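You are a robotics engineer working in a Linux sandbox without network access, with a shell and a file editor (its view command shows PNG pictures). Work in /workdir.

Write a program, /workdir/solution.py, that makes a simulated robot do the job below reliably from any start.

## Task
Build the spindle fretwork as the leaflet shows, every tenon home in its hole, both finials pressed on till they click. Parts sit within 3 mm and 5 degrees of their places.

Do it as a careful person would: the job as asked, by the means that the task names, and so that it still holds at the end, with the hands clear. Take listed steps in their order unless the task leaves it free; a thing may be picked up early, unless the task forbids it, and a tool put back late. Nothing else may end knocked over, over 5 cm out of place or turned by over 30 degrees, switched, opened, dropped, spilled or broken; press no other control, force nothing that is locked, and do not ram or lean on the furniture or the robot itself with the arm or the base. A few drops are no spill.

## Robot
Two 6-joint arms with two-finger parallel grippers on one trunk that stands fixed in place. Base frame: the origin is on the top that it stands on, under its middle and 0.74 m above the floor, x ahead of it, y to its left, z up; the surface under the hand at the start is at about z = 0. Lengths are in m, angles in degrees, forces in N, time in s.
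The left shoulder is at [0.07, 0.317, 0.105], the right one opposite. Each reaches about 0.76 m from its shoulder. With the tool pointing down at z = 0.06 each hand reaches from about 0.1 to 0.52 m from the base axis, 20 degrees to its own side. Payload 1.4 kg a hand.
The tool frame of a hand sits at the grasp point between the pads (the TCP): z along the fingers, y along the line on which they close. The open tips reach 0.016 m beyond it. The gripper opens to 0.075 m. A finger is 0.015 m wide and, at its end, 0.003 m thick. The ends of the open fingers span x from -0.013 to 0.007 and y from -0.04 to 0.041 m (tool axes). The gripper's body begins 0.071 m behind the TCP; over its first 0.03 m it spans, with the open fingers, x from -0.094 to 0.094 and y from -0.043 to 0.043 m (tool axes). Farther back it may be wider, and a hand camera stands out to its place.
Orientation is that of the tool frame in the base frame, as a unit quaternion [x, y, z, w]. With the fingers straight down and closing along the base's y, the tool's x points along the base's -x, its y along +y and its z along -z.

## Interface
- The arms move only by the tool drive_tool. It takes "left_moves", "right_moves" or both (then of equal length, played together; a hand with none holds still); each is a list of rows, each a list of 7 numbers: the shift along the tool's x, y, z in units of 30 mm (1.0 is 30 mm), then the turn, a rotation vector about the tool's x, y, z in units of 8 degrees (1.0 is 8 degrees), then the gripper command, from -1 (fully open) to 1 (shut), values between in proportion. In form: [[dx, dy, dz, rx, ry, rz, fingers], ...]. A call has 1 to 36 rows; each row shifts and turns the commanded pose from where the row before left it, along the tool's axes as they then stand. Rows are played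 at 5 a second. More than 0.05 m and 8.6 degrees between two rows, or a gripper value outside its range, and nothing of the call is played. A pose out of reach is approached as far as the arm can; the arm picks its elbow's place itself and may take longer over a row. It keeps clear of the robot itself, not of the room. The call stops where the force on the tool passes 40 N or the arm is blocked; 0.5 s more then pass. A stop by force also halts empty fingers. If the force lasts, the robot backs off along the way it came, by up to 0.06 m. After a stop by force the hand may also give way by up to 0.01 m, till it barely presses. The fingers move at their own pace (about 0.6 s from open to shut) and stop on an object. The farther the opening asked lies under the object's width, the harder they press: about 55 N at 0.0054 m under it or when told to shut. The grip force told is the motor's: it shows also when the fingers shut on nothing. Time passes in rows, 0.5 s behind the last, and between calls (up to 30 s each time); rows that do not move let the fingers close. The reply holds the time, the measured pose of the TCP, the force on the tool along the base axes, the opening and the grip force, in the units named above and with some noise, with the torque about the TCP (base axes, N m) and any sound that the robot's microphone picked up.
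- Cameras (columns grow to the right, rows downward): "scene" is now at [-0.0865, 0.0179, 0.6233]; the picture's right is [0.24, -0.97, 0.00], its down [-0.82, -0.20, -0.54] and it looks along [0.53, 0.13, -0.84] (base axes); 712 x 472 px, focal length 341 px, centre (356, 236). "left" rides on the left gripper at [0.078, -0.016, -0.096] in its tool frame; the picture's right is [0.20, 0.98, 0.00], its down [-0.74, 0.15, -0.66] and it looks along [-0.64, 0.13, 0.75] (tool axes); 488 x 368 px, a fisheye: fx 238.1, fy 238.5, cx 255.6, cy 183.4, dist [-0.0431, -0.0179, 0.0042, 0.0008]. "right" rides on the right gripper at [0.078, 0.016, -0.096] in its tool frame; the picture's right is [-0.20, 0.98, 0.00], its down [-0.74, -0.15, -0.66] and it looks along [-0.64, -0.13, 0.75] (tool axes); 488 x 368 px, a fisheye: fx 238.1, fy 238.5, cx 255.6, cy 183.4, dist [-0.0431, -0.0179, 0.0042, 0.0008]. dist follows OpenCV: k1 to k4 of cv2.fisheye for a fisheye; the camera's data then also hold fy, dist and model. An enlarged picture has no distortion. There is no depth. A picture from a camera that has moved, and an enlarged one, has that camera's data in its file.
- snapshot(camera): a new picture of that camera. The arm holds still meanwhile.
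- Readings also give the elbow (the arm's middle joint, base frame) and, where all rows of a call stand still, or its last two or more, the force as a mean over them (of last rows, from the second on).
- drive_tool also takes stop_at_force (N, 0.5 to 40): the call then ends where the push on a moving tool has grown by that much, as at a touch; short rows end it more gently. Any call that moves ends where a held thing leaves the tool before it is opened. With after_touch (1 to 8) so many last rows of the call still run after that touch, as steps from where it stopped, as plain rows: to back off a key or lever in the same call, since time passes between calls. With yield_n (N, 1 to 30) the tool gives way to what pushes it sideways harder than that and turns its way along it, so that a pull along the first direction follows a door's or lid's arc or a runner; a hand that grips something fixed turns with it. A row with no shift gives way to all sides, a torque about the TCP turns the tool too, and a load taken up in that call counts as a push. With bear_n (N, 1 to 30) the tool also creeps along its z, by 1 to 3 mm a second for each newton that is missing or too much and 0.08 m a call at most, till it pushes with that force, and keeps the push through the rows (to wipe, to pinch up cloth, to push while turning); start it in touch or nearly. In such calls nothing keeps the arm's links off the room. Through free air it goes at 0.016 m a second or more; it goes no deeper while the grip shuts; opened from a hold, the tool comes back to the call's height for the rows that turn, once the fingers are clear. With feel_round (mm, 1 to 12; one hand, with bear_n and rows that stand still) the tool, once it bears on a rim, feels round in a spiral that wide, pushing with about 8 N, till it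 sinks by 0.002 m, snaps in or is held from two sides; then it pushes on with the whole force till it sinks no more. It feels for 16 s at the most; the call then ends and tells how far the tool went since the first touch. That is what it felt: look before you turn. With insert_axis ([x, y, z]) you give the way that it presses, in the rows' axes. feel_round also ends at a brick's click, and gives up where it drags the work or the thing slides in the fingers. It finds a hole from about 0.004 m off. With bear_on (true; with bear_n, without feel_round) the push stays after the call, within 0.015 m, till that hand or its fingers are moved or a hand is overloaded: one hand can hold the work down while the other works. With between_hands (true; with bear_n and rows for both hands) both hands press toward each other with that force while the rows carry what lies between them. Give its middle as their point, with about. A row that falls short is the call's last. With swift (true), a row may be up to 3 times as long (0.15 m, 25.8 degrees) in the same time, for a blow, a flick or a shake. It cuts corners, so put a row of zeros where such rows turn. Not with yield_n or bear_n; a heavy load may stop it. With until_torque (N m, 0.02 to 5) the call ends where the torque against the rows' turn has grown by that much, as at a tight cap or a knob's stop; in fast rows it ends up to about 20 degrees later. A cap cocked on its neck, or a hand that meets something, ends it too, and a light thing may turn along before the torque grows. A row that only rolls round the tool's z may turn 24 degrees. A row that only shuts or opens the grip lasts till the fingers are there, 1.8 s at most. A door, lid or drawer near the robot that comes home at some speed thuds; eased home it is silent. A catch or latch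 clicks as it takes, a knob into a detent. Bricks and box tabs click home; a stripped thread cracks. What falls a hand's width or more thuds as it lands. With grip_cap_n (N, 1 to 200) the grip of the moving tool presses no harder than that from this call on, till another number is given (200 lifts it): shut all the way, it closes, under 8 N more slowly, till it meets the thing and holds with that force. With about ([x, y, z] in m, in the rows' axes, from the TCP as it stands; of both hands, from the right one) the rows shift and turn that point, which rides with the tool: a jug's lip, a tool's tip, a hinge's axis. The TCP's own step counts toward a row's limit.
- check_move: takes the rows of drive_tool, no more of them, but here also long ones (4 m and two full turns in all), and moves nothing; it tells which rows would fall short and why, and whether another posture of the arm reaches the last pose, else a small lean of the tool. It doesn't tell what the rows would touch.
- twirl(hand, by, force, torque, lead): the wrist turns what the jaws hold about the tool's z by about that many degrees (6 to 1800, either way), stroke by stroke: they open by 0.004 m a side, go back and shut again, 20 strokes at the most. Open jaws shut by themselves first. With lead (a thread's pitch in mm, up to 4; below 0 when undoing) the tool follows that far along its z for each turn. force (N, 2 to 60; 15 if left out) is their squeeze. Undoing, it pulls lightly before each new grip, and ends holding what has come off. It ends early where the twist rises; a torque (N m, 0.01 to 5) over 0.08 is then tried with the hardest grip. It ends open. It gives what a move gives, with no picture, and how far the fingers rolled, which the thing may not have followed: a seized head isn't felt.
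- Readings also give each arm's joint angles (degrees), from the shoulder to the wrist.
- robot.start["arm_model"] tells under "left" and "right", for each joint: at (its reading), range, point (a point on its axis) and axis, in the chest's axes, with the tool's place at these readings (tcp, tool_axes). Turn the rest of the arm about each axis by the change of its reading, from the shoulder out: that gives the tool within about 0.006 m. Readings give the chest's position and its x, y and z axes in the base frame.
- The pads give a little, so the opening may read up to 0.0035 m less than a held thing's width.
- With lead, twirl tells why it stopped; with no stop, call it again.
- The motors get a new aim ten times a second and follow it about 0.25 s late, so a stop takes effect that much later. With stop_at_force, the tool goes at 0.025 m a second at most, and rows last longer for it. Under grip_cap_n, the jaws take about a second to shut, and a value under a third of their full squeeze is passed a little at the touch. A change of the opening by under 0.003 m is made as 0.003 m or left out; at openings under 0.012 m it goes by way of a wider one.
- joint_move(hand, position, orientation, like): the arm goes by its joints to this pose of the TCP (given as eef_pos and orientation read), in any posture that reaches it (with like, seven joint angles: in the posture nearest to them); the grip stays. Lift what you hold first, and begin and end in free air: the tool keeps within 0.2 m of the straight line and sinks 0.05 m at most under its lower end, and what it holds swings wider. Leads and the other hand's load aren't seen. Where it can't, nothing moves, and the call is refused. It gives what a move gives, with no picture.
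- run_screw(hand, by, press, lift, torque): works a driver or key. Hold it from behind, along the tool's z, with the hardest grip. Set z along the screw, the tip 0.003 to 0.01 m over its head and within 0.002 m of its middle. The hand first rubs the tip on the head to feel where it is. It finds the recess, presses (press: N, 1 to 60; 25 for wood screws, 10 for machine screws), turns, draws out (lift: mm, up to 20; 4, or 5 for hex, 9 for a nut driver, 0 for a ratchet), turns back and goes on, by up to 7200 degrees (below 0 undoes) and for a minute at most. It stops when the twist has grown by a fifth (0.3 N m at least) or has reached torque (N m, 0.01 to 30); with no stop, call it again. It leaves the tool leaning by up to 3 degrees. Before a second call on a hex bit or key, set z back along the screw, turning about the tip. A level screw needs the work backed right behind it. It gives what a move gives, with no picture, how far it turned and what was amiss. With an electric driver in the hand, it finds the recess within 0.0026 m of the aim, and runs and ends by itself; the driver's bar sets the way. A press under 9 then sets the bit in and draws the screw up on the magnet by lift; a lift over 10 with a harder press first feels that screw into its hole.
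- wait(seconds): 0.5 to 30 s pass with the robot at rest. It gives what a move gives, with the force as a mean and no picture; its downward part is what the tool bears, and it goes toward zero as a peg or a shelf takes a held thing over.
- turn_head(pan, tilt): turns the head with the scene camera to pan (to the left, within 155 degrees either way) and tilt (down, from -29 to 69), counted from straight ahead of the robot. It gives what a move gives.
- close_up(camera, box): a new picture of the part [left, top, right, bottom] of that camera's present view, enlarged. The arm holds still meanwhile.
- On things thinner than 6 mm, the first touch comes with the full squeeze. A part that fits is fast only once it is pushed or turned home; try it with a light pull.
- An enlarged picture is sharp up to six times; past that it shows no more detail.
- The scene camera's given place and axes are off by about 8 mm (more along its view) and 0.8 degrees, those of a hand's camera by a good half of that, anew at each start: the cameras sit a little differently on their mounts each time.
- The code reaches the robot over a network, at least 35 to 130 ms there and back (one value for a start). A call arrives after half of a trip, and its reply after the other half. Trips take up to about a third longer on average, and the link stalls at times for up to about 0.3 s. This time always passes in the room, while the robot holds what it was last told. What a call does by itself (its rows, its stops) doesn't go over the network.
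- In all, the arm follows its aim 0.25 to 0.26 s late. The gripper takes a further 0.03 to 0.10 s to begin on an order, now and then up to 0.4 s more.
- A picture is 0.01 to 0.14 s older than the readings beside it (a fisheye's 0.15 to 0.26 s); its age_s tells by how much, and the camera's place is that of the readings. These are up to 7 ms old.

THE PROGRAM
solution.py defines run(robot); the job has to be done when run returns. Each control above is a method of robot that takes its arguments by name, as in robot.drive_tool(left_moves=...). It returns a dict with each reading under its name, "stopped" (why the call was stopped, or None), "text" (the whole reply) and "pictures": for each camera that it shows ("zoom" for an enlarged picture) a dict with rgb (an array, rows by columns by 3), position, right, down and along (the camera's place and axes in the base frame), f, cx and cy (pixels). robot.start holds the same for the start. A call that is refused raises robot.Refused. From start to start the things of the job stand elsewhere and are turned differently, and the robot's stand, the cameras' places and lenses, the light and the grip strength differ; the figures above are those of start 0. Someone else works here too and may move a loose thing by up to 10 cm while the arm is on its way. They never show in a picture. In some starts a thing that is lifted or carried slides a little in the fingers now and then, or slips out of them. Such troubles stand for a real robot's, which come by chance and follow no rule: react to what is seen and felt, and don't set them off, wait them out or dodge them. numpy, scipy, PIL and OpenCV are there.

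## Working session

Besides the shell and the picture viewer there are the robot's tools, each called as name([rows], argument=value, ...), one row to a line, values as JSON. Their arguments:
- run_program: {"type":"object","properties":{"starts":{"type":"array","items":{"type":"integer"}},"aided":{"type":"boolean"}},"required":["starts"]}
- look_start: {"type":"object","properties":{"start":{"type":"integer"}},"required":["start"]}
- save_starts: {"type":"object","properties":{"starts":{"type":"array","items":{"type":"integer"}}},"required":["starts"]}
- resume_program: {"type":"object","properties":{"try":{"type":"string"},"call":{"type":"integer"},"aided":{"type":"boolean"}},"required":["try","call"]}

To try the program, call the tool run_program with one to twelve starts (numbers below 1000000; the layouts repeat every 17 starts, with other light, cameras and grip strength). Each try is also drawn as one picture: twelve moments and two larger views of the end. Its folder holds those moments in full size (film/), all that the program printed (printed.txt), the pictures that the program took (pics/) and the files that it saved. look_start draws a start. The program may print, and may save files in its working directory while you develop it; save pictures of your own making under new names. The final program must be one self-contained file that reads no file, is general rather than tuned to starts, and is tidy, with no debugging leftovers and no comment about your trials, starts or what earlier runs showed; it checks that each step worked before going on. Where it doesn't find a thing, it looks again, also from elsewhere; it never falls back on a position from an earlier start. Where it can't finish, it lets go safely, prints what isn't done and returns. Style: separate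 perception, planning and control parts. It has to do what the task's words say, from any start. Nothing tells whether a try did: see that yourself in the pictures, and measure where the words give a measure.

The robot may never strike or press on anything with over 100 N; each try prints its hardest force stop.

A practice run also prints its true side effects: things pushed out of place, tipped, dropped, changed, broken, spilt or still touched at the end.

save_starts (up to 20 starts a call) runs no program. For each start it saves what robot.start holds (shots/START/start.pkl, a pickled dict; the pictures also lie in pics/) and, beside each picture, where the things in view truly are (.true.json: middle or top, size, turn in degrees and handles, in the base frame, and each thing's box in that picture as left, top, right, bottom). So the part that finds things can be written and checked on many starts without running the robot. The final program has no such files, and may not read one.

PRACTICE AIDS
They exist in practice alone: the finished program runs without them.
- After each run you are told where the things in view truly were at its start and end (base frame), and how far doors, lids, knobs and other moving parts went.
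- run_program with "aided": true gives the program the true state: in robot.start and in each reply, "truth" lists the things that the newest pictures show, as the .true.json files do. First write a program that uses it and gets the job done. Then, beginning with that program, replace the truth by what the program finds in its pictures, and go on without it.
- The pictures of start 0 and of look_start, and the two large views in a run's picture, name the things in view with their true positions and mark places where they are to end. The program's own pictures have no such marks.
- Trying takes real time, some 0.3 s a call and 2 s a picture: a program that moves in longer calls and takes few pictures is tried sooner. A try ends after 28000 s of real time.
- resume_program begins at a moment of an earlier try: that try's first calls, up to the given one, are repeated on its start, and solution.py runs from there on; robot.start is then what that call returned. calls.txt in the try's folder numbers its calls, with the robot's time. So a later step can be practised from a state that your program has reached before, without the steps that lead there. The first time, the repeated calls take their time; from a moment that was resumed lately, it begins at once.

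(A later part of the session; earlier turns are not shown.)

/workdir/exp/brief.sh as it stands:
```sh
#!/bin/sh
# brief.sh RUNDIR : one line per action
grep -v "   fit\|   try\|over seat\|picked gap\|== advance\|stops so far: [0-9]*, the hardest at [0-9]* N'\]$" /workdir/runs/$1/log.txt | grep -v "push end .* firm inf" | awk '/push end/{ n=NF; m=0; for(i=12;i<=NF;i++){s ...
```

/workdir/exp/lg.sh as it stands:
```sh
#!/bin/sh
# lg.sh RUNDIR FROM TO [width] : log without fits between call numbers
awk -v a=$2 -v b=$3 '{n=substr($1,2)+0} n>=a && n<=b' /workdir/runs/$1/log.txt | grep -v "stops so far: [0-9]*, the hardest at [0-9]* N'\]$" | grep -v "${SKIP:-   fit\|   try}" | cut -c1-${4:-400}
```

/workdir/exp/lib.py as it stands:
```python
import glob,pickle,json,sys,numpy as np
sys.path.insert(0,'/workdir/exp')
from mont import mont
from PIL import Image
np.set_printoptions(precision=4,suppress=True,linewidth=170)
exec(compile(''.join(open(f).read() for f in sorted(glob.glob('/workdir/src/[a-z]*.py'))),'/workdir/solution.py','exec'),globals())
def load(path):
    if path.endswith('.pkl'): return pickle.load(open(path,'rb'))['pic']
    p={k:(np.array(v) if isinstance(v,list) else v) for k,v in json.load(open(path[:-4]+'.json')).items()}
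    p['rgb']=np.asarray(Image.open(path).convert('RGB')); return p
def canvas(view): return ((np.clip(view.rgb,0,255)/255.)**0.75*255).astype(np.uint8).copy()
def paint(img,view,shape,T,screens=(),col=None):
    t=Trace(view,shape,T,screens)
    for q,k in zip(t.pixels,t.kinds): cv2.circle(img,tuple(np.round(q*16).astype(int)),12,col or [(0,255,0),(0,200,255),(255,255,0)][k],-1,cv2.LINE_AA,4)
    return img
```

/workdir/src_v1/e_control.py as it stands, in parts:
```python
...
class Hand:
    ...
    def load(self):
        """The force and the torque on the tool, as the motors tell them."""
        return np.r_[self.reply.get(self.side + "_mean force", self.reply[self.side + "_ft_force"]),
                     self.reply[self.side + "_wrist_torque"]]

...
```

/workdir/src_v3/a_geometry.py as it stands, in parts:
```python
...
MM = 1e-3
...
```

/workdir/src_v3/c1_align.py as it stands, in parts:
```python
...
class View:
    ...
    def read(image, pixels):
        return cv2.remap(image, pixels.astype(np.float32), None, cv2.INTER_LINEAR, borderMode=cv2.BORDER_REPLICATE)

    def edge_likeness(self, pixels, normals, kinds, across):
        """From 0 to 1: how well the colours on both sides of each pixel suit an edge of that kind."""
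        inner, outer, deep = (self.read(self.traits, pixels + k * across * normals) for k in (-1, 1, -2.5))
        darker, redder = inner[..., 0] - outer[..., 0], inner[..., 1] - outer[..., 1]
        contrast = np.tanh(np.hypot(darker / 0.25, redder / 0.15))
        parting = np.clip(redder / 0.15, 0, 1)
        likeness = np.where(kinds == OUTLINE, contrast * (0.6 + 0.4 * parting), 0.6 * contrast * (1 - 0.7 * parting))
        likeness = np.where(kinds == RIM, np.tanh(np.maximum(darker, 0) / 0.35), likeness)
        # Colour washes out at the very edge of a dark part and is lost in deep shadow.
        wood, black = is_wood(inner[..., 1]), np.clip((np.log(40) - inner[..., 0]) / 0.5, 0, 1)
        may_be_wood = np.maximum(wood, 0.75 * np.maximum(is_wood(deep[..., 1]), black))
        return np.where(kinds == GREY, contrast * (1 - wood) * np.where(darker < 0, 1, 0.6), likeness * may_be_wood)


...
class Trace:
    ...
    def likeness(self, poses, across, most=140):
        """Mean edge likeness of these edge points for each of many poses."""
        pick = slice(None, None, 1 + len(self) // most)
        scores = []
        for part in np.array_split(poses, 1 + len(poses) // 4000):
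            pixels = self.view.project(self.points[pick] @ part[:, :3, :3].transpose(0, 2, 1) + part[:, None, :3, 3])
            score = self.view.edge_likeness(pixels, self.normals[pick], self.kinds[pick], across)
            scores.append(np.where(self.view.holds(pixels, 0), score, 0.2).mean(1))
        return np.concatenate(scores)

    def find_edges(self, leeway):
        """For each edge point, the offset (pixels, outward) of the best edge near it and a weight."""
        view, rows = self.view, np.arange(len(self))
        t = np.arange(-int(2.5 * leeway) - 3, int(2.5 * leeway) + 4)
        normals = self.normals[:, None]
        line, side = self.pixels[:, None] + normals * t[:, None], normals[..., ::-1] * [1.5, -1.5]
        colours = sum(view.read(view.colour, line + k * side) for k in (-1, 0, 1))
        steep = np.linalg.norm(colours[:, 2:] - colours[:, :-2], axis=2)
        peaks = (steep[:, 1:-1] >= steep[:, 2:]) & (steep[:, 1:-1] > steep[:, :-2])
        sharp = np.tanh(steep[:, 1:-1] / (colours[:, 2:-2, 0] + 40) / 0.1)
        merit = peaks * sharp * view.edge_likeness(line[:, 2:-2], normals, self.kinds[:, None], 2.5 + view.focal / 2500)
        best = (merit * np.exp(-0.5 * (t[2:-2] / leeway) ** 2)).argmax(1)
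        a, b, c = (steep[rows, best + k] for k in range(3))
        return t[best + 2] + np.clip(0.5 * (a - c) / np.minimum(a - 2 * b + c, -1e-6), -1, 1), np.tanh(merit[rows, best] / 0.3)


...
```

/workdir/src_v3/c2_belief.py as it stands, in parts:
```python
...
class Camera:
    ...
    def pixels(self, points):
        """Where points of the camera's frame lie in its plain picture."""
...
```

```bash
cd /workdir; for s in 9; do echo "=== $s"; cat runs/025_start$s/printed.txt; sh exp/brief.sh 025_start$s 130 | grep -v "judge scene.*home True" | grep -v "judge.*home True"; done
```

```text
=== 9
Setback: the ball is not where it was.
Setback: the ball is not where it was.
The fretwork is built.
calls 789 pics 201 clock 1441 cpu 247
#0 == get_ready
#4 search {'bottom rail': 0, 'top rail': 0, 'rack': 0}
#16 == review
#17 open [('post', 1), ('post', 7), ('spindle', 3)]
#17 learn left
#29 cal left off [-0.1  0.1 -0.7 -1.2  0.9 -0.7] [0.4 0.3 0.8 0.6 0.2 0.2] mount [ 3.9 -3.4  1.1  0.2  0.5 -0. ] [0.4 0.6 0.5]
#35 search {'ball': 2}
#59 RESULT bott 3, post 5, low  1, spin 5, high 2, spin 2, low  4, post 5, ball 5, ball 2, ball 1, top  3, fini 2, fini 2, rack 2
#59 pick left post tilt16 w28 merit -1.9 at [327.2 548.2  96.5]
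#68 put left post tilt16 w28 merit -1.0 at [327.5 549.5 128. ] -> [353.6 159.9  24. ]
#102   push 0.0 -> 1.0 steps 6 max 6
#105 pick left post tilt16 w28 merit -2.1 at [392.9 543.1  96.5]
#113 put left post tilt16 w28 merit -1.0 at [392.7 542.9 127.3] -> [319.9 458.2  24. ]
#131   push 0.0 -> 1.7 steps 6 max 8
#134 pick left spindle tilt16 w14 merit -2.0 at [325.4  39.4  88. ]
#144 put left spindle tilt16 w14 merit -0.9 at [326.4  39.2 120.4] -> [342.1 259.5  24. ]
#164   push 0.0 -> 0.2 steps 7 max 7
#167 pick left spindle tilt25 w14 merit -2.7 at [459.4 538.7  87.9]
#175 put left spindle tilt25 w14 merit -0.8 at [459.3 539.1 120.2] -> [330.6 359.1  24. ]
#193   push 0.0 -> 0.6 steps 8 max 7
#196 pick left low dowel tilt16 w10 merit -2.0 at [261.9 554.1  88. ]
#205 put left low dowel tilt16 w10 merit -1.0 at [262.  554.3 119.8] -> [347.6 210.1  24. ]
#237   push 0.0 -> 2.2 steps 14 max 20
#240 pick left low dowel tilt16 w10 merit -1.9 at [259.3  40.   88.1]
#248 put left low dowel tilt16 w10 merit -0.9 at [260.6  40.9 119.9] -> [325.1 408.9  24. ]
#272   push 0.0 -> 1.0 steps 9 max 8
#275 pick left high dowel tilt20 w10 merit -2.3 at [392.3  39.1  88. ]
#283 put left high dowel tilt20 w10 merit -1.0 at [392.5  38.3 118.8] -> [336.2 309.6  24. ]
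#305   push 0.0 -> 0.1 steps 8 max 9
#308 pick left ball tilt25 w29 merit -2.2 at [179.3 -52.8  13. ]
#317 put left ball tilt25 w29 merit -1.1 at [178.2 -53.2  24.3] -> [348.  209.9  67.2]
#339   push 68.0 -> 65.9 steps 9 max 1
#342 pick left ball tilt20 w29 merit -1.9 at [224.2 121.3  13. ]
#350 put left ball tilt20 w29 merit -0.9 at [223.6 120.6  26. ] -> [336.8 309.6 108.7]
#379   push 26.0 -> 23.8 steps 18 max 14
#382   judge left ball True h [21.5] tip  home False  TRUE [334. 309. 130.] tilt 1
#382 press left ball tilt11 w12 merit -0.2 at [338.1 309.7 130.2]
#385   judge left ball True h [21.8] tip  home False  TRUE [334. 309. 130.] tilt 1
#408   push 0.0 -> 3.2 steps 17 max 22
#411 pick left ball tilt30 w29 merit -2.8 at [111.6 479.1  13. ]
#416 TROUBLE in pick the ball is not where it was
#416 == get_ready
#423 search {}
#423 == review
#424   judge scene ball False h [0.] tip  home False  TRUE [334. 309. 109.] tilt 2
#424 open [('ball', 6), ('top rail', 4), ('finial', 1)]
#424 search {'ball': 2}
#435 RESULT bott 2, post 1, low  3, spin 2, high 2, spin 2, low  2, post 3, ball 4, ball 2, ball 1, top  2, fini 1, fini 1, rack 4
#435 pick left ball tilt25 w29 merit -3.7 at [109.9 477.1  15. ]
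#439 TROUBLE in pick the ball is not where it was
#439 == get_ready
#446 search {}
#446 == review
#447   judge scene ball False h [0.] tip  home False  TRUE [334. 309. 109.] tilt 2
#447 open [('ball', 6), ('top rail', 4), ('finial', 1)]
#447 search {'ball': 2}
#461 RESULT bott 1, post 1, low  1, spin 1, high 2, spin 1, low  2, post 2, ball 2, ball 2, ball 1, top  2, fini 1, fini 1, rack 2
#461 pick left ball tilt25 w29 merit -4.3 at [109.2 477.3  13. ]
#470 put left ball tilt25 w29 merit -1.3 at [107.8 477.5  24.8] -> [323.3 407.7  67.1]
#501   push 68.0 -> 64.1 steps 20 max 15
#504   judge left ball True h [62.2] tip  home False  TRUE [322. 408. 129.] tilt 1
#504 press left ball tilt37 w12 merit -3.3 at [324.4 407.9 129.3]
#507   judge left ball True h [62.4] tip  home False  TRUE [322. 408. 129.] tilt 1
#542   push 0.0 -> -2.8 steps 28 max 22
#545 == review
#548 open [('top rail', 4), ('finial', 1), ('finial', 7)]
#548 move_aside top rail 
#548 pick left top rail tilt10 w40 merit -2.4 at [461.6 269.1   9. ]
#559 put left top rail tilt10 w40 merit -0.9 at [461.  269.8  18.6] -> [130.   0.   0.]
#578   push 0.0 -> 3.4 steps 5 max 4
#580 == review
#583 open [('top rail', 4), ('finial', 1), ('finial', 7)]
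#583 pick left top rail tilt-32 w40 merit -9.5 at [129.4  -1.2  10.4]
#592 put left top rail tilt-32 w40 merit -2.7 at [129.7  -0.8  20.4] -> [335.1 308.2 154. ]
#623   push 0.0 -> 1.5 steps 7 max 5
#628 move_aside finial 
#628 pick left finial tilt97 w24 merit -2.4 at [211.8 194.   12. ]
#637 put left finial tilt97 w24 merit -1.2 at [211.6 194.3  23.9] -> [430.  369.5  12. ]
#653   push 0.0 -> 2.0 steps 5 max 8
#655 pick left finial tilt80 w24 merit -3.3 at [431.2 390.8  13. ]
#663 put left finial tilt80 w24 merit -2.3 at [433.5 391.   24.2] -> [353.2 158.8 171.9]
#684   push 3.5 -> 2.0 steps 7 max 2
#687   judge left finial True h [1.3] tip  home False  TRUE [352. 160. 194.] tilt 0
#687 press left finial tilt17 w24 merit -3.5 at [352.8 158.6 193.7]
#689   judge left finial None h [1.3] tip  home False  TRUE [352. 160. 194.] tilt 0
#690   judge scene finial True h [1.5] tip  home False  TRUE [352. 160. 194.] tilt 0
#700 !! ['heard: snap']
#701   push 0.0 -> 1.3 steps 6 max 10
#704   judge left finial None h [1.5] tip  home False clicked TRUE [352. 160. 193.] tilt 0
#705 move_aside finial 
#705 pick left finial tilt-62 w24 merit -4.3 at [453.2 -40.9  12.1]
#714 put left finial tilt-62 w24 merit -1.6 at [453.  -40.7  23.4] -> [145.5 135.5  12. ]
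#728   push 0.0 -> 1.1 steps 4 max 5
#730 pick left finial tilt80 w24 merit -3.4 at [160.6 149.4  12.8]
#738 put left finial tilt80 w24 merit -2.3 at [159.6 149.7  25.6] -> [320.2 461.3 172.2]
#765   push 3.5 -> 1.4 steps 11 max 2
#768   judge left finial None h [3.8] tip  home False  TRUE [316. 459. 194.] tilt 0
#769   judge scene finial None h [3.8] tip  home False  TRUE [316. 459. 194.] tilt 0
#769 press left finial tilt17 w24 merit -5.1 at [321.  458.8 196.2]
#771   judge left finial True h [1.6] tip  home False  TRUE [316. 459. 194.] tilt 0
#783 !! ['heard: snap']
#784   push 0.0 -> 1.5 steps 8 max 15
#787 == review
#789 open []
```

```bash
cd /workdir; SKIP=xxxx sh exp/lg.sh 025_start9 411 416 160; echo ...; SKIP=xxxx sh exp/lg.sh 025_start9 424 440 160 | tail -22; ls runs/025_start9/ov04[0-6]*; cat exp/mont.py
```

```text
#411    fit l bottom rail q1.00 n25 s0 d0.2/0.0 
#411    fit l high dowel q0.68 n159 s1 d1.3/0.3 
#411    fit l spindle q0.89 n183 s2 d0.4/0.3 
#411    fit l spindle q0.89 n192 s3 d0.5/0.3 
#411    try l ball q0.93 n67 s4 o0.75 [338.1 309.6 108.8]  
#411   judge left ball True h [0.] tip  home True  TRUE [334. 309. 109.] tilt 2
#411 == advance ball 6 t=722
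#411 pick left ball tilt30 w29 merit -2.8 at [111.6 479.1  13. ]
#414    fit l ball q0.42 n208 s0 d0.6/0.2 NO
#414    fit l ball+ q0.45 n210 s1 d1.8/0.1 NO
#414    fit l ball+ q0.42 n208 s0 d0.6/0.3 NO
#416    fit l ball q0.19 n211 s8 d3.0/0.0 NO
#416    fit l ball+ q0.20 n211 s5 d3.0/0.1 NO
#416    fit l ball+ q0.21 n210 s5 d3.4/0.1 NO
#416 TROUBLE in pick the ball is not where it was
#416 == get_ready
...
#428    try s finial q0.34 n119 s2 o1.00 [ 512.7 -203.2   11.8] ball:0.26 fini:0.33 NO
#428    try s ball q0.58 n84 s3 o1.00 [ 517.5 -205.7   14.6] fini:0.34 ball:0.57 
#430    fit l rack q0.97 n85 s8 d5.2/0.6 
#432    try s finial q0.44 n111 s6 o1.00 [-11.4 637.5  12.1] ball:0.16 fini:0.42 NO
#432    try s ball q0.36 n85 s4 o1.00 [ 13.5 634.9  14.9] fini:0.24 ball:0.35 NO
#433    try s ball q0.80 n59 s2 o0.66 [111.9 478.9  12.9] ball:0.79 fini:0.46 
#433    try s ball q0.86 n46 s5 o0.48 [111.2 477.4  14.9] fini:0.23 ball:0.84 
#434    try s finial q0.33 n111 s1 o1.00 [ 446.6 -214.4   11.9] ball:0.15 fini:0.32 NO
#434    try s ball q0.36 n83 s3 o1.00 [ 464.2 -188.5   15. ] fini:0.14 ball:0.35 NO
#435    try s finial q0.32 n119 s4 o1.00 [ 512.6 -202.9   11.8] ball:0.25 fini:0.31 NO
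#435    try s ball q0.58 n84 s3 o1.00 [ 517.5 -205.3   14.6] fini:0.34 ball:0.57 
#435 RESULT bott 2, post 1, low  3, spin 2, high 2, spin 2, low  2, post 3, ball 4, ball 2, ball 1, top  2, fini 1, fini 1, rack 4
#435 == advance ball 6 t=762
#435 pick left ball tilt25 w29 merit -3.7 at [109.9 477.1  15. ]
#437    fit l ball q0.51 n210 s6 d3.6/0.8 NO
#437    fit l ball+ q0.53 n208 s3 d3.5/0.6 NO
#437    fit l ball+ q0.51 n208 s2 d3.8/0.7 NO
#439    fit l ball q0.21 n213 s5 d2.1/0.2 NO
#439    fit l ball+ q0.30 n201 s7 d4.1/0.1 NO
#439    fit l ball+ q0.24 n211 s3 d4.5/0.5 NO
#439 TROUBLE in pick the ball is not where it was
#439 == get_ready
runs/025_start9/ov0411.jpg
runs/025_start9/ov0414.jpg
runs/025_start9/ov0416.jpg
runs/025_start9/ov0418.jpg
runs/025_start9/ov0419.jpg
runs/025_start9/ov0420.jpg
runs/025_start9/ov0421.jpg
runs/025_start9/ov0422.jpg
runs/025_start9/ov0423.jpg
runs/025_start9/ov0424.jpg
runs/025_start9/ov0425.jpg
runs/025_start9/ov0426.jpg
runs/025_start9/ov0427.jpg
runs/025_start9/ov0428.jpg
runs/025_start9/ov0430.jpg
runs/025_start9/ov0431.jpg
runs/025_start9/ov0432.jpg
runs/025_start9/ov0433.jpg
runs/025_start9/ov0434.jpg
runs/025_start9/ov0435.jpg
runs/025_start9/ov0437.jpg
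runs/025_start9/ov0439.jpg
runs/025_start9/ov0441.jpg
runs/025_start9/ov0442.jpg
runs/025_start9/ov0443.jpg
runs/025_start9/ov0444.jpg
runs/025_start9/ov0445.jpg
runs/025_start9/ov0446.jpg
runs/025_start9/ov0447.jpg
runs/025_start9/ov0448.jpg
runs/025_start9/ov0449.jpg
runs/025_start9/ov0450.jpg
runs/025_start9/ov0451.jpg
runs/025_start9/ov0454.jpg
runs/025_start9/ov0455.jpg
runs/025_start9/ov0456.jpg
runs/025_start9/ov0457.jpg
runs/025_start9/ov0458.jpg
runs/025_start9/ov0459.jpg
runs/025_start9/ov0460.jpg
runs/025_start9/ov0461.jpg
runs/025_start9/ov0463.jpg
runs/025_start9/ov0465.jpg
import sys,os
from PIL import Image
import numpy as np
def mont(files,out,cols=2,gain=1.0,size=None):
    ims=[Image.open(f).convert('RGB') if isinstance(f,str) else Image.fromarray(f) for f in files]
    if size: ims=[i.resize((size,int(size*i.height/i.width))) for i in ims]
    w=max(i.width for i in ims); h=max(i.height for i in ims); rows=(len(ims)+cols-1)//cols
    W=Image.new('RGB',(w*cols,h*rows))
    for j,im in enumerate(ims): W.paste(im,((j%cols)*w,(j//cols)*h))
    a=np.asarray(W)/255.
    Image.fromarray((a**(1/gain)*255).astype(np.uint8)).save(out)
def name(d,n):
    if n.isdigit(): return '%s/ov%04d.jpg'%(d,int(n))
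    return f'{d}/{n}.png' if os.path.exists(f'{d}/{n}.png') else f'{d}/{n}.jpg'
if __name__=='__main__':
    d=sys.argv[1]; mont([name(d,n) for n in sys.argv[4:]],'/workdir/pics/m.png',int(sys.argv[2]),float(sys.argv[3]))
```

```bash
cd /workdir; cat exp/raw.py; python3 exp/mont.py runs/025_start9 3 1 414 416 437 439 463 465; SKIP=xxxx sh exp/lg.sh 025_start9 461 470 160 | tail -12
```

```text
import glob,os
def raw(d,n):
    ov=sorted(int(os.path.basename(f)[2:6]) for f in glob.glob(d+'/ov*.jpg')); z=sorted(glob.glob(d+'/pics/*_zoom.png'),key=lambda f:int(os.path.basename(f).split('_')[0]))
    return z[ov.index(n)]
#461 RESULT bott 1, post 1, low  1, spin 1, high 2, spin 1, low  2, post 2, ball 2, ball 2, ball 1, top  2, fini 1, fini 1, rack 2
#461 == advance ball 6 t=818
#461 pick left ball tilt25 w29 merit -4.3 at [109.2 477.3  13. ]
#463    fit l ball q0.73 n210 s2 d1.9/0.2 
#465    fit l ball q0.64 n213 s1 d0.4/0.3 
#470    fit l ball q0.48 n170 s2 d1.3/2.4 NO
#470    fit l ball+ q0.47 n170 s1 d1.3/2.5 NO
#470    fit l ball+ q0.42 n151 s2 d9.0/3.3 NO
#470    fit l ball+ q0.42 n152 s1 d9.0/3.4 NO
#470 picked gap 26.6 off [-1.2  0.  -0.3] axis 2.3
#470 == advance ball 6 t=858
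#470 put left ball tilt25 w29 merit -1.3 at [107.8 477.5  24.8] -> [323.3 407.7  67.1]
```

View /workdir/pics/m.png

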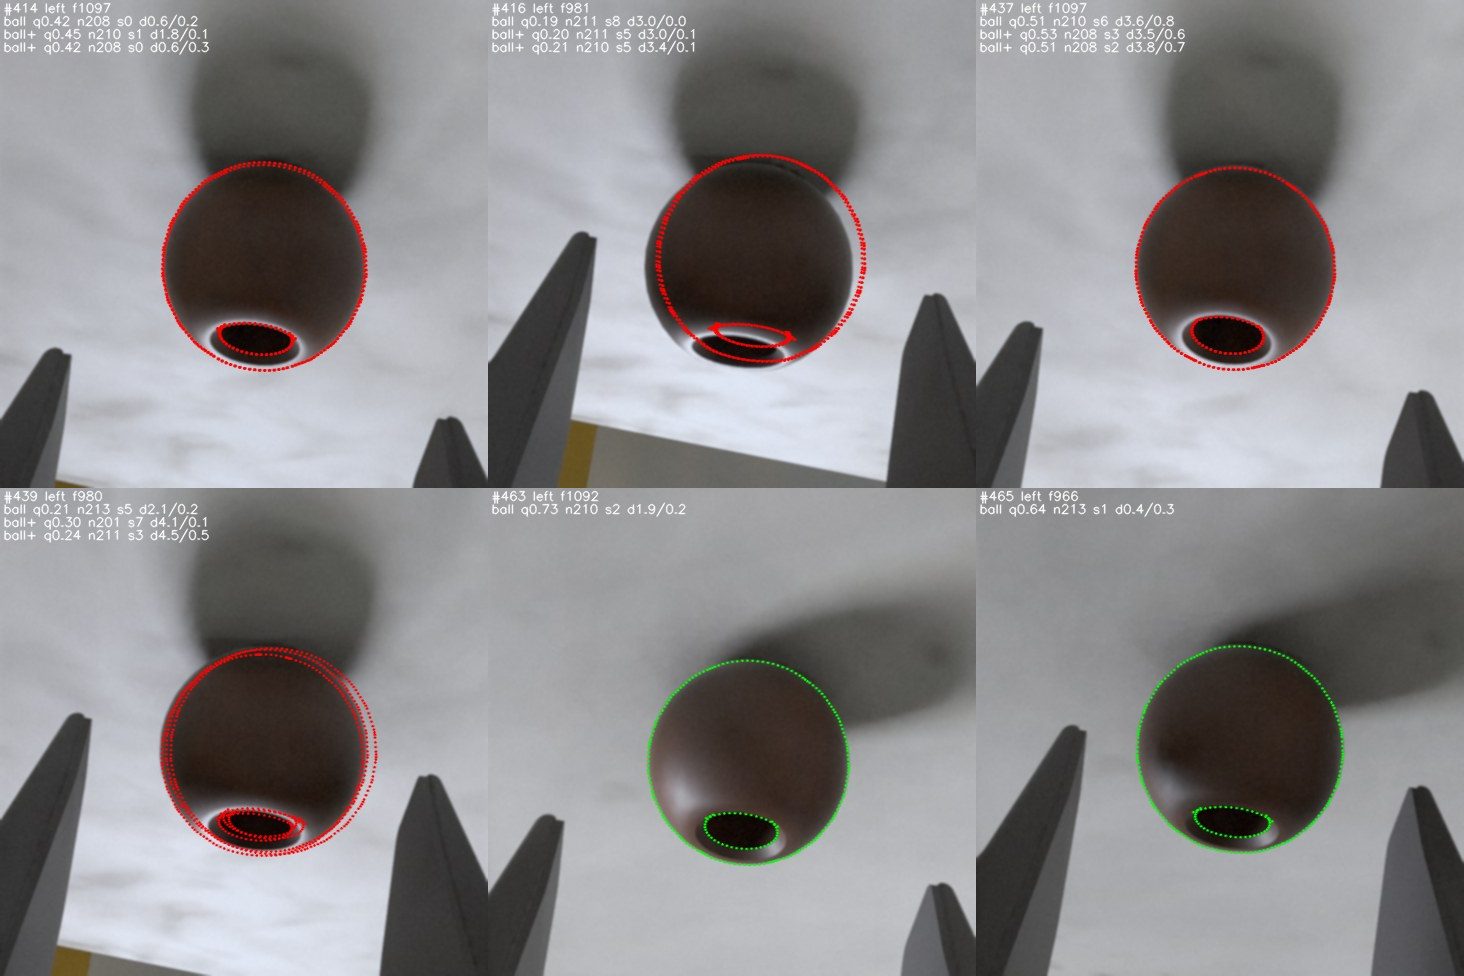

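```bash
cd /workdir; for f in t10 t11 t12; do echo "--- $f"; cat exp/$f.py; done; ls -la runs/025_start9/rec.pkl; ls runs/025_start9/pics | head -4; ls runs/*/rec.pkl
```

```text
--- t10
from truthworld import *
np.set_printoptions(precision=0,suppress=True,linewidth=200)
def tilt_of(g): return round((180-np.degrees(np.arctan2(g.tool[0,2],g.tool[2,2]))+180)%360-180)
for k in map(int,sys.argv[1:]):
    w,start=make_world(k)
    for t in w.all_on(TABLE): w.ground+=list(t.outline()[:,:2])
    for step in (('ball',4),('finial',1)):
        for part in w.free_parts(step[0]):
            later=foreseen(w,step); res=[]
            for ww in (later,w):
                ps=[plan_taking(ww,a,part,part.pose(),g) for a in w.arms.values() for g in grips_for(part.kind)+spare_grips(part.kind)]
                res.append(sorted([p for p in ps if p],key=lambda p:-p.merit))
            if len(res[0])<6 or res[0][0].merit<-2: print(k,part.kind,part.middle()/MM,'later',len(res[0]),['%s%d%s %.1f'%(p.arm.side[0],tilt_of(p.grip),'E' if p.grip.width>.04 else '',p.merit) for p in res[0][:4]],'now',len(res[1]),['%s%d %.1f'%(p.arm.side[0],tilt_of(p.grip),p.merit) for p in res[1][:3]])
--- t11
from truthworld import *
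np.set_printoptions(precision=0,suppress=True,linewidth=200)
rng=np.random.default_rng(1)
def tight(g): g.opening=g.width+11*MM; return g
fine=[Grip((0,0,7),6.5,s*t,24,0) for t in range(45,136,6) for s in (-1,1)]
E=lambda:[Grip((0,0,20.5),7.5,90,41,-1,r) for r in (-90,90)]
sets={'old':grips_for('finial')+spare_grips('finial'),'fine':fine+E(),'tight':[tight(g) for g in [Grip((0,0,7),6.5,s*t,24,0) for t in range(45,136,6) for s in (-1,1)]+E()],
 'high':fine+E()+[Grip((0,0,7),11,s*t,24,0) for t in range(45,136,6) for s in (-1,1)]+[Grip((0,0,20.5),11,90,41,-1,r) for r in (-90,90)]}
for k,xy in ((15,(141,254)),(2,(143,244)),(7,(152,247)),(4,(220,313))):
  cnt={n:[0,0] for n in sets}
  for trial in range(40):
    w,start=make_world(k)
    for t in w.all_on(TABLE): w.ground+=list(t.outline()[:,:2])
    for a in w.arms.values():
        rows=np.r_[a.offsets.rows,a.foot.rows]; d=rng.multivariate_normal(np.zeros(12),w.belief.cov[np.ix_(rows,rows)])
        a.offsets.value=a.offsets.nudged(d[:6]); a.foot.value=a.foot.nudged(d[6:])
    part=min(w.free_parts('finial'),key=lambda p:np.linalg.norm(p.middle()[:2]/MM-xy))
    part.place.value=shifted(part.place.value,np.r_[rng.normal(0,4,2),0]*MM)
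    later=foreseen(w,('finial',1))
    for n,gs in sets.items():
      for i,ww in enumerate((later,w)):
        cnt[n][i]+=not any(plan_taking(ww,a,part,part.pose(),g) for a in w.arms.values() for g in gs)
  print(k,cnt,flush=True)
--- t12
from truthworld import *
np.set_printoptions(precision=0,suppress=True,linewidth=200)
def tilt_of(g): return round((180-np.degrees(np.arctan2(g.tool[0,2],g.tool[2,2]))+180)%360-180)
for k,xy in ((15,(141,254)),(2,(143,244))):
    w,start=make_world(k)
    for t in w.all_on(TABLE): w.ground+=list(t.outline()[:,:2])
    part=min(w.free_parts('finial'),key=lambda p:np.linalg.norm(p.middle()[:2]/MM-xy))
    print(k,part.middle()/MM,'yaw',np.arctan2(*part.pose()[1::-1,2])/DEG)
    for a in w.arms.values():
      for g in [Grip((0,0,7),6.5,t,24,0) for t in (-135,-120,-105,-90,-75,-60,-45,45,60,75,90,105,120,135)]+[Grip((0,0,20.5),7.5,90,41,-1,r) for r in (-90,90)]:
        ob=Obstacles(w,a,g.opening,loaded=False,ignore=[part]).add(part.shape,part.pose()); rows=[]
        for n,turn in enumerate(twins('finial')):
            T=part.pose()@turn@g.tool
            if T[2,2]>-.3: continue
            J=[a.joints_at(x) for x in approach(T)]
            if any(j is None for j in J): continue
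            J=np.array(J); room=joint_room(a.side,J).min()/DEG; cl=ob.clearance(J,4.)[0].min()/MM
            S=ob.solids; who=[]
            ob.solids=[]; base=ob.clearance(J,4.)[0].min()/MM; own=ob.clearance(J,400.)[0].min()/MM
            for i,s in enumerate(S):
                ob.solids=[s]; c=ob.clearance(J,4.)[0].min()/MM
                if c<min(base,3)-.01: who.append('%s%.0f'%([kk for kk,v in SHAPES.items() if v is s[0]][:1] or 'arm',c))
            ob.solids=S
            rows.append((min(room,cl*2),'room %.0f cl %.1f table/own %.1f %s q %s'%(room,cl,base,who,J[0]/DEG)))
        if rows and max(rows)[0]>-25: print('  ',a.side[0],tilt_of(g),'E' if g.width>.04 else '',max(rows)[1])
-rw-r--r-- 1 agent agent 2700393 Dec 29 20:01 runs/025_start9/rec.pkl
000_left.json
000_left.png
000_right.json
000_right.png
runs/023_start15/rec.pkl
runs/023_start3/rec.pkl
runs/023_start4/rec.pkl
runs/023_start9/rec.pkl
runs/024_start0/rec.pkl
runs/025_start15/rec.pkl
runs/025_start3/rec.pkl
runs/025_start4/rec.pkl
runs/025_start9/rec.pkl
```

```bash
cd /workdir; head -c 600 exp/truthworld.py; ls runs/025_start9/pics | sed -n '7,10p'; cat runs/025_start9/pics/$(ls runs/025_start9/pics | grep zoom.json | head -1)
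cat > exp/refit.py <<'E'
import os,sys,glob,json,pickle
os.environ['OMP_NUM_THREADS']='1'
from PIL import Image
def load_src(d='/workdir/src'):
    g={}; exec(''.join(open(f).read() for f in sorted(glob.glob(d+'/[a-z]*.py'))),g); return g
class Run:
    def __init__(s,d):
        s.d='/workdir/runs/'+d; s.rec=pickle.load(open(s.d+'/rec.pkl','rb'))
        s.z=sorted(glob.glob(s.d+'/pics/*_zoom.png'),key=lambda f:int(os.path.basename(f).split('_')[0])); s.c=None
    def view(s,g,r):
        if s.c is None or s.c[0]!=(id(g),r['pic']):
            f=s.z[r['pic']-1]; p=json.load(open(f[:-3]+'json')); p['rgb']=g['np'].asarray(Image.open(f).convert('RGB')); s.c=((id(g),r['pic']),g['View'](p,r['balance']))
        return s.c[1]
def shape(g,k):
    if isinstance(k,str): return g['SHAPES'][k]
    return g['Cloud'](k[1]) if k[0]=='cloud' else g['Convex'](k[1].astype(float))
def refit(g,run,r,expected=None,cov=None):
    return g['align'](run.view(g,r),shape(g,r['kind']),r['expected'] if expected is None else expected,r['cov'] if cov is None else cov,[(shape(g,k),T) for k,T in r['screens']])
E
cat > /tmp/p1.py <<'E'
import sys; sys.path.insert(0,'/workdir/exp')
from refit import *
g=load_src(); np=g['np']; np.set_printoptions(precision=2,suppress=True,linewidth=200)
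run=Run('025_start9')
for call in (414,437,463):
    r=[r for r in run.rec['fits'] if r['call']==call][0]; f=refit(g,run,r); v=run.view(g,r); print(call,r['q'],f.quality)
    tr=g['Trace'](v,g['SHAPES']['ball'],f.T); o=tr.kinds==0; print('scale',tr.scale/1000)
    d=np.array([-10,-6,-4,-3,-2,-1,-.4,.4,1])
    px=tr.pixels[o][:,None]+tr.normals[o][:,None]*(d*tr.scale/1000)[:,None]
    t=v.read(v.traits,px)
    print(' wood',np.percentile(t[...,1],[10,50,90],axis=0)); print(' bright',np.exp(np.percentile(t[...,0],[10,50,90],axis=0))-10)
E
python3 /tmp/p1.py
```

```text
from lib import *
NAMES={'wide bottom rail':'bottom rail','narrow top rail':'top rail','drilled offcut':'rack','dark end post':'post','turned spindle':'spindle','low collar dowel':'low dowel','high collar dowel':'high dowel','drilled ball':'ball','acorn finial':'finial'}
def truth_things(k):
    seen={}
    for c in ('scene','left','right'):
        for t in json.load(open(f'/workdir/shots/{k}/pics/000_{c}.true.json'))['things']:
            if t['name'] in NAMES: seen[(t['name'],tuple(t['centre']))]=t
    return list(seen.values())
def true_pose(t):
    kind=NAMES[t['name']]; S=SHAPES[kind]; 008_zoom.json
008_zoom.png
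009_zoom.json
009_zoom.png
{"position": [-0.0995, 0.0414, 0.6209], "right": [0.5646, -0.8254, 0.0], "down": [-0.7065, -0.4833, -0.517], "along": [0.4267, 0.2919, -0.856], "f": 378.5, "cx": 266.9, "cy": 167.8, "age_s": 0.12}414 0.4214151257223535 0.4214151257223535
scale 6.622751794815866
 wood [[ 0.24  0.17  0.16  0.15  0.12  0.04 -0.03 -0.03 -0.03]
 [ 0.3   0.26  0.27  0.23  0.19  0.11  0.05 -0.02 -0.02]
 [ 0.4   0.33  0.34  0.37  0.26  0.16  0.09  0.12  0.16]]
 bright [[ 16.48  17.97   5.49   8.78  14.39  19.28  28.52  14.01  18.95]
 [ 19.76  22.76  23.67  24.62  28.36  38.91  59.29 156.88 157.84]
 [ 23.    34.31  29.47  35.27  41.42  68.69 171.28 183.73 183.19]]
437 0.5144099830479273 0.5144099830479273
scale 6.485872327142298
 wood [[ 0.24  0.2   0.16  0.15  0.13  0.04 -0.02 -0.03 -0.03]
 [ 0.29  0.26  0.26  0.24  0.19  0.12  0.07 -0.02 -0.02]
 [ 0.36  0.32  0.36  0.37  0.28  0.18  0.12  0.06  0.06]]
 bright [[ 19.81   4.25   5.15   6.89  17.54  22.98  26.25  29.29  25.46]
 [ 22.61  25.34  26.15  27.43  31.09  42.73  55.33 156.25 161.92]
 [ 25.24  30.57  38.02  41.29  46.53  81.97 166.69 185.05 185.8 ]]
463 0.7327707894022785 0.7327707894022785
scale 6.557925110186071
 wood [[ 0.18  0.07  0.07  0.07  0.08  0.08  0.05 -0.01 -0.02]
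 [ 0.25  0.26  0.25  0.23  0.19  0.16  0.11 -0.01 -0.01]
 [ 0.32  0.35  0.34  0.32  0.26  0.24  0.2   0.08  0.06]]
 bright [[ 24.24   4.86   8.49  16.14  24.38  26.45  31.4   23.46  26.84]
 [ 27.11  27.73  27.96  28.65  32.66  40.56  56.7  142.1  144.56]
 [ 40.5   68.9   83.18  92.28 100.18  86.53  87.24 166.95 168.01]]
```

```bash
cd /workdir; cat > /tmp/sub.py <<'E'
def sub(path,old,new):
    p='/workdir/src/'+path; s=open(p).read(); assert s.count(old)==1,(path,s.count(old),old); open(p,'w').write(s.replace(old,new))
E
cat > /tmp/e1.py <<'E'
from sub import sub
sub('c1_align.py','''    def edge_likeness(self, pixels, normals, kinds, across):
        """From 0 to 1: how well the colours on both sides of each pixel suit an edge of that kind."""
        inner, outer, deep = (self.read(self.traits, pixels + k * across * normals) for k in (-1, 1, -2.5))
''','''    def edge_likeness(self, pixels, normals, kinds, across, scale):
        """From 0 to 1: how well the colours on both sides of each pixel suit an edge of that kind; scale: pixels to a metre."""
        steps = (-across, across, -max(2.5 * across, 2.5 * MM * scale))
        inner, outer, deep = (self.read(self.traits, pixels + step * normals) for step in steps)
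''')
sub('c1_align.py','self.normals[pick], self.kinds[pick], across)','self.normals[pick], self.kinds[pick], across, self.scale)')
sub('c1_align.py','self.kinds[:, None], 2.5 + view.focal / 2500)','self.kinds[:, None], 2.5 + view.focal / 2500, self.scale)')
sub('c1_align.py','# Colour washes out at the very edge of a dark part and is lost in deep shadow.','# Colour washes out in the sheen along the edge of a dark part and is lost in deep shadow.')
E
cd /tmp; python3 e1.py; cd /workdir
cat > exp/r1.py <<'E'
from refit import *
import collections
A=load_src('/workdir/'+sys.argv[1]); B=load_src(); np=A['np']; rng=np.random.default_rng(0)
rows=collections.defaultdict(list); null=collections.defaultdict(list)
for d in sys.argv[2:]:
    run=Run(d); sel=[r for r in run.rec['fits'] if r['kind'] in ('ball','finial') and 'try_out' not in r['who'] or rng.random()<.06]
    out={}
    shifts=[]
    for r in sel:
        a=rng.uniform(0,2*np.pi); shifts.append(A['shifted'](r['expected'],np.array([np.cos(a),np.sin(a),0])*rng.uniform(.012,.03)))
    for n,g in (('A',A),('B',B)):
        out[n]=[(refit(g,run,r),refit(g,run,r,e)) for r,e in zip(sel,shifts)]
    for r,(a,a0),(b,b0) in zip(sel,out['A'],out['B']):
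        S=A['SHAPES'][r['kind']]; m=lambda f:A['carry'](f.T,S.middle)
        dd=np.linalg.norm(m(a)-m(b))*1000
        rows[r['kind']].append((a.quality,b.quality,dd if a.good and b.good else 0,a.good,b.good))
        if a.good!=b.good or dd>1 and a.good: print(d,r['call'],r['kind'],r['who'][2],'%.2f -> %.2f d %.1f'%(a.quality,b.quality,dd))
        ref=a if a.quality>b.quality else b
        null[r['kind']].append([f.good and np.linalg.norm((m(f)-m(ref))[:2])>.004 for f in (a0,b0)])
for k,v in rows.items():
    v=np.array(v,float); print(k,len(v),'q',v[:,0].mean().round(3),v[:,1].mean().round(3),'d90',np.percentile(v[:,2],90).round(2),'good',v[:,3].sum(),v[:,4].sum(),'false',np.sum(null[k],0))
E
cd exp; time python3 r1.py src_v3 025_start9 025_start3 025_start4 025_start15 024_start0
```

```text
025_start9 414 ball observe 0.42 -> 0.70 d 0.2
025_start9 414 ball observe 0.45 -> 0.69 d 1.6
025_start9 414 ball observe 0.42 -> 0.69 d 0.3
025_start9 416 ball observe 0.19 -> 0.64 d 3.1
025_start9 416 ball observe 0.20 -> 0.64 d 3.2
025_start9 416 ball observe 0.21 -> 0.56 d 3.5
025_start9 437 ball observe 0.51 -> 0.75 d 1.7
025_start9 437 ball observe 0.53 -> 0.75 d 1.6
025_start9 437 ball observe 0.51 -> 0.74 d 1.8
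025_start9 439 ball observe 0.21 -> 0.66 d 2.2
025_start9 439 ball observe 0.30 -> 0.66 d 4.4
025_start9 439 ball observe 0.24 -> 0.66 d 4.8
025_start9 470 ball observe 0.48 -> 0.77 d 0.0
025_start9 470 ball observe 0.47 -> 0.77 d 0.1
025_start9 470 ball observe 0.42 -> 0.77 d 8.2
025_start9 470 ball observe 0.42 -> 0.78 d 8.2
025_start3 451 ball gauge 0.79 -> 0.83 d 0.5
025_start3 787 finial gauge 0.41 -> 0.55 d 0.2
025_start4 392 ball observe 0.65 -> 0.77 d 2.2
025_start15 741 finial gauge 0.36 -> 0.67 d 2.4
bottom rail 14 q 0.964 0.964 d90 0.0 good 14.0 14.0 false [0 0]
rack 11 q 0.848 0.848 d90 0.0 good 10.0 10.0 false [1 1]
finial 102 q 0.758 0.782 d90 0.05 good 91.0 93.0 false [0 0]
post 34 q 0.702 0.702 d90 0.0 good 22.0 22.0 false [0 0]
low dowel 17 q 0.72 0.734 d90 0.0 good 14.0 14.0 false [1 1]
spindle 35 q 0.851 0.851 d90 0.0 good 30.0 30.0 false [0 0]
ball 202 q 0.644 0.684 d90 0.02 good 136.0 151.0 false [0 0]
top rail 12 q 0.851 0.851 d90 0.0 good 10.0 10.0 false [1 1]
high dowel 13 q 0.741 0.741 d90 0.0 good 11.0 11.0 false [0 0]
fingers 7 q 0.96 0.96 d90 0.0 good 7.0 7.0 false [0 0]
real	1m53.626s
user	1m51.458s
sys	0m0.499s
```

```bash
cd /workdir; for s in 4 15; do echo "=== $s"; cat runs/025_start$s/printed.txt; sh exp/brief.sh 025_start$s 100 | grep -v "judge.*home True" | grep -v " put left\| put right\|== review\| open "; done
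```

```text
=== 4
The fretwork is built.
calls 748 pics 148 clock 1313 cpu 114
#0 == get_ready
#5 search {'bottom rail': 0, 'top rail': 0, 'rack': 0}
#19 learn left
#31 cal left off [-1.1  0.1 -0.6 -2.  -2.4  0.1] [0.4 0.3 0.8 0.6 0.2 0.3] mount [-3.4 -1.3  0.8  0.
#35 search {}
#35 RESULT bott 3, post 2, low  4, spin 2, high 5, spin 5, low  1, post 2, ball 3, ball 5, ball 3, t
#35 pick left post tilt16 w28 merit -2.1 at [310.5 472.1  96.5]
#68   push 0.0 -> 1.3 steps 7 max 6
#71 pick left post tilt16 w28 merit -1.9 at [376.4 465.2  96.5]
#102   push 0.0 -> 2.2 steps 6 max 7
#105 pick left spindle tilt20 w14 merit -2.3 at [442.3 459.8  87.9]
#134   push 0.0 -> 0.6 steps 6 max 6
#137   judge left spindle True h [-0.4] tip [-0.7 -2.4] home False  TRUE [309. 142.  86.] tilt 0
#137 press left spindle tilt11 w14 merit -0.1 at [306.7 140.5  85.6]
#139   judge left spindle True h [-0.3] tip [-0.7 -2.1] home False  TRUE [309. 142.  86.] tilt 0
#146   push 0.0 -> 0.2 steps 2 max 6
#149 pick left spindle tilt25 w14 merit -2.6 at [307.9 -76.6  88. ]
#187   push 0.0 -> 1.0 steps 8 max 7
#190   judge left spindle True h [-0.5] tip [-0.2 -2.6] home False  TRUE [313. 242.  86.] tilt 0
#190 press left spindle tilt11 w14 merit -0.1 at [311.8 241.   85.5]
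#192   judge left spindle True h [-0.4] tip [ 0. -2.] home False  TRUE [313. 242.  86.] tilt 0
#199   push 0.0 -> 0.5 steps 3 max 7
#202 pick left low dowel tilt16 w10 merit -2.0 at [245.3 479.1  88. ]
#243   push 0.0 -> 1.9 steps 14 max 22
#246 pick left low dowel tilt20 w10 merit -2.3 at [241.9 -79.2  88.1]
#275   push 0.0 -> 0.2 steps 7 max 6
#278   judge left low dowel True h [-0.2] tip [-0.5 -2. ] home False  TRUE [315. 292.  86.] tilt 0
#278 press left low dowel tilt11 w10 merit -0.1 at [313.5 290.5  85.8]
#280   judge left low dowel True h [-0.2] tip [-0.5 -2. ] home False  TRUE [315. 292.  86.] tilt 0
#289   push 0.0 -> 1.3 steps 3 max 10
#292 pick left high dowel tilt25 w10 merit -2.8 at [374.7 -73.6  88. ]
#324   push 0.0 -> -0.7 steps 8 max 7
#327   judge left high dowel True h [-0.1] tip [-0.1 -1.8] home False  TRUE [311. 192.  86.] tilt 0
#327 press left high dowel tilt11 w10 merit -0.1 at [308.7 190.7  85.9]
#329   judge left high dowel True h [-0.1] tip [-0.3 -2. ] home False  TRUE [311. 192.  86.] tilt 0
#336   push 0.0 -> -0.4 steps 3 max 7
#339   judge left high dowel True h [-0.1] tip [-0.5 -2.6] home False  TRUE [311. 192.  86.] tilt 0
#339 press left high dowel tilt11 w10 merit -0.1 at [308.8 190.5  85.9]
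#341   judge left high dowel True h [0.1] tip [-0.5 -2.5] home False  TRUE [311. 192.  86.] tilt 0
#349   push 0.0 -> 1.3 steps 4 max 12
#352 pick left ball tilt25 w29 merit -2.6 at [214.3  97.3  13. ]
#381   push 68.0 -> 65.3 steps 9 max 1
#384 pick left ball tilt25 w29 merit -2.0 at [493.6 176.6  13. ]
#426   push 26.0 -> 21.9 steps 22 max 16
#429   judge left ball True h [21.] tip  home False  TRUE [311. 192. 130.] tilt 1
#429 press left ball tilt11 w12 merit -0.3 at [308.8 190.3 130.2]
#432   judge left ball True h [21.4] tip  home False  TRUE [311. 192. 130.] tilt 1
#461   push 0.0 -> 1.0 steps 23 max 26
#464 pick left ball tilt25 w29 merit -3.0 at [ 54.9 107.8  13. ]
#501   push 68.0 -> 66.1 steps 16 max 12
#504   judge left ball True h [64.8] tip  home False  TRUE [316. 292. 132.] tilt 0
#504 press left ball tilt37 w12 merit -3.1 at [314.3 290.5 131.6]
#507   judge left ball True h [64.7] tip  home False  TRUE [316. 292. 132.] tilt 0
#537   push 0.0 -> -1.5 steps 25 max 22
#543 pick left top rail tilt32 w40 merit -6.3 at [397.5 222.2   9. ]
#574   push 0.0 -> 1.9 steps 8 max 7
#579 move_aside finial 
#579 pick left finial tilt90 w41 merit -4.3 at [217.6 311.2  12. ]
#604   push 0.0 -> 2.7 steps 4 max 9
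#606 pick left finial tilt80 w24 merit -3.8 at [130.5 119.8  12.7]
#631   push 3.5 -> 1.8 steps 3 max 1
#634   judge left finial None h [1.7] tip  home False  TRUE [304.  42. 194.] tilt 0
#635   judge scene finial True h [1.3] tip  home False  TRUE [304.  42. 194.] tilt 0
#635 press left finial tilt20 w24 merit -4.0 at [301.2  40.1 193.9]
#637   judge left finial True h [2.1] tip  home False  TRUE [304.  42. 194.] tilt 0
#648 !! ['heard: snap']
#649   push 0.0 -> 1.6 steps 5 max 9
#652 move_aside finial 
#654 learn right
#667 cal right off [-0.5  0.5 -0.3  1.8 -1.1 -2. ] [0.4 0.4 0.9 0.7 0.2 0.3] mount [-1.4  2.8  2.3  
#667 pick right finial tilt-70 w24 merit -1.9 at [463.1   6.2  12. ]
#692   push 0.0 -> 2.5 steps 6 max 6
#696 pick left finial tilt70 w24 merit -3.5 at [130.1 121.2  14.4]
#729   push 3.5 -> 2.7 steps 11 max 3
#732   judge left finial True h [1.4] tip  home False  TRUE [317. 342. 194.] tilt 0
#732 press left finial tilt15 w24 merit -3.9 at [315.7 340.7 194. ]
#734   judge left finial True h [2.] tip  home False  TRUE [317. 342. 194.] tilt 0
#742 !! ['heard: snap']
#743   push 0.0 -> 1.4 steps 5 max 9
=== 15
The fretwork is built.
calls 766 pics 155 clock 1328 cpu 138
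#0 == get_ready
#5 search {'bottom rail': 0, 'top rail': 0, 'rack': 0}
#21 learn left
#33 cal left off [-1.2  0.3 -1.1  2.2 -3.8 -0.8] [0.4 0.3 0.7 0.5 0.3 0.3] mount [-0.3 -2.8  2.4  0.
#37 search {}
#37 RESULT bott 8, post 9, low  8, spin 9, high 8, spin 8, low  9, post 9, ball 8, ball 8, ball 8, t
#37 pick left post tilt16 w28 merit -2.6 at [269.2 474.7  96.5]
#68   push 0.0 -> 1.0 steps 7 max 6
#71 pick left post tilt16 w28 merit -1.9 at [203.4 475.5  96.5]
#98   push 0.0 -> 2.5 steps 5 max 8
#101 pick left spindle tilt16 w14 merit -1.9 at [335.7 473.5  88. ]
#139   push 0.0 -> 0.6 steps 6 max 5
#142   judge left spindle True h [-0.2] tip [-0.5 -1.8] home False  TRUE [281. 143.  86.] tilt 0
#142 press left spindle tilt11 w14 merit -0.0 at [288.  145.4  85.8]
#144   judge left spindle True h [-0.3] tip [-0.6 -2. ] home False  TRUE [281. 143.  86.] tilt 0
#152   push 0.0 -> 1.0 steps 2 max 7
#155 pick left spindle tilt20 w14 merit -2.2 at [301.5 -61.2  88. ]
#181   push 0.0 -> 1.8 steps 6 max 7
#184   judge left spindle True h [-0.4] tip [-0.4 -1.7] home False  TRUE [281. 242.  86.] tilt 0
#184 press left spindle tilt11 w14 merit -0.0 at [288.9 245.6  85.7]
#186   judge left spindle True h [-0.4] tip [-0.3 -1.8] home False  TRUE [281. 242.  86.] tilt 0
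#195   push 0.0 -> 1.2 steps 2 max 8
#198   judge left spindle True h [-0.4] tip [-0.4 -2.4] home False  TRUE [281. 242.  86.] tilt 0
#198 press left spindle tilt11 w14 merit -0.0 at [289.3 245.5  85.6]
#199   judge left spindle True h [-0.4] tip [-0.4 -2.4] home False  TRUE [281. 242.  86.] tilt 0
#210   push 0.0 -> 1.1 steps 5 max 13
#213 pick left low dowel tilt16 w10 merit -1.9 at [235.5 -62.5  88.1]
#240   push 0.0 -> 0.3 steps 6 max 5
#243 pick left low dowel tilt16 w10 merit -2.1 at [138.1 478.3  88. ]
#288   push 0.0 -> -0.8 steps 20 max 22
#291 pick left high dowel tilt20 w10 merit -2.4 at [368.5 -59.1  88. ]
#319   push 0.0 -> 0.1 steps 8 max 9
#322   judge left high dowel True h [-0.2] tip [-0.6 -2. ] home False  TRUE [281. 193.  86.] tilt 0
#322 press left high dowel tilt11 w10 merit -0.1 at [288.4 195.6  85.8]
#324   judge left high dowel True h [-0.1] tip [-0.6 -2. ] home False  TRUE [281. 193.  86.] tilt 0
#331   push 0.0 -> 1.4 steps 3 max 8
#334 pick left ball tilt20 w29 merit -2.0 at [144.1 109.4  13. ]
#375   push 68.0 -> 64.7 steps 20 max 19
#378   judge left ball True h [62.8] tip  home False  TRUE [280.  93. 130.] tilt 0
#378 press left ball tilt37 w12 merit -3.1 at [287.1  95.8 129.8]
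#381   judge left ball True h [62.8] tip  home False  TRUE [280.  93. 130.] tilt 0
#416   push 0.0 -> -2.0 steps 29 max 26
#419 pick left ball tilt20 w29 merit -2.3 at [143.4 162.4  13. ]
#461   push 26.0 -> 21.2 steps 19 max 17
#464   judge left ball True h [21.8] tip  home False  TRUE [281. 193. 131.] tilt 2
#464 press left ball tilt11 w12 merit -0.1 at [288.8 195.9 130.7]
#467   judge left ball None h [21.8] tip  home False  TRUE [281. 193. 131.] tilt 2
#468   judge scene ball True h [21.8] tip  home False  TRUE [281. 193. 131.] tilt 2
#494   push 0.0 -> 2.3 steps 21 max 24
#497 pick left ball tilt25 w29 merit -2.9 at [368.3 272.2  13. ]
#528   push 68.0 -> 65.5 steps 9 max 1
#533   judge scene low dowel True h [0.] tip [1.5 0.9] home False  TRUE [281. 293.  86.] tilt 1
#533 press left low dowel tilt11 w10 merit -0.1 at [289.3 296.5  86. ]
#540 pick left top rail tilt20 w40 merit -5.2 at [462.4 197.5   8.9]
#581   push 0.0 -> 2.4 steps 8 max 8
#586 move_aside finial 
#588 learn right
#601 cal right off [-0.4  0.4  0.5 -0.3 -0.4 -1.6] [0.4 0.4 0.8 0.6 0.2 0.3] mount [-1.4 -0.7  3.6  
#601 pick right finial tilt118 w24 merit -4.3 at [149.2 257.6  12. ]
#623   push 0.0 -> 1.3 steps 4 max 7
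#625 pick right finial tilt90 w24 merit -3.9 at [161.6  29.5  11.8]
#649   push 3.5 -> 1.7 steps 3 max 1
#652   judge right finial True h [0.9] tip  home False  TRUE [280.  43. 194.] tilt 0
#654 press left finial tilt15 w24 merit -2.9 at [287.3  45.3 193.7]
#658   judge left finial True h [1.6] tip  home False  TRUE [280.  43. 194.] tilt 0
#668 !! ['heard: snap']
#669   push 0.0 -> 2.0 steps 6 max 13
#672 move_aside finial 
#672 pick left finial tilt-70 w24 merit -2.8 at [422.1 466.2  12. ]
#696   push 0.0 -> 3.1 steps 4 max 6
#700 pick right finial tilt80 w24 merit -2.5 at [132.6 -91.2  15.1]
#738   push 3.5 -> 1.9 steps 4 max 1
#741   judge right finial None h [2.8] tip  home False  TRUE [282. 344. 194.] tilt 0
#742   judge scene finial True h [1.7] tip  home False  TRUE [282. 344. 194.] tilt 0
#744 press left finial tilt13 w24 merit -2.8 at [291.1 346.6 194.3]
#746   judge left finial True h [2.1] tip  home False  TRUE [282. 344. 194.] tilt 0
#760 !! ['heard: snap']
#761   push 0.0 -> 2.4 steps 8 max 17
```

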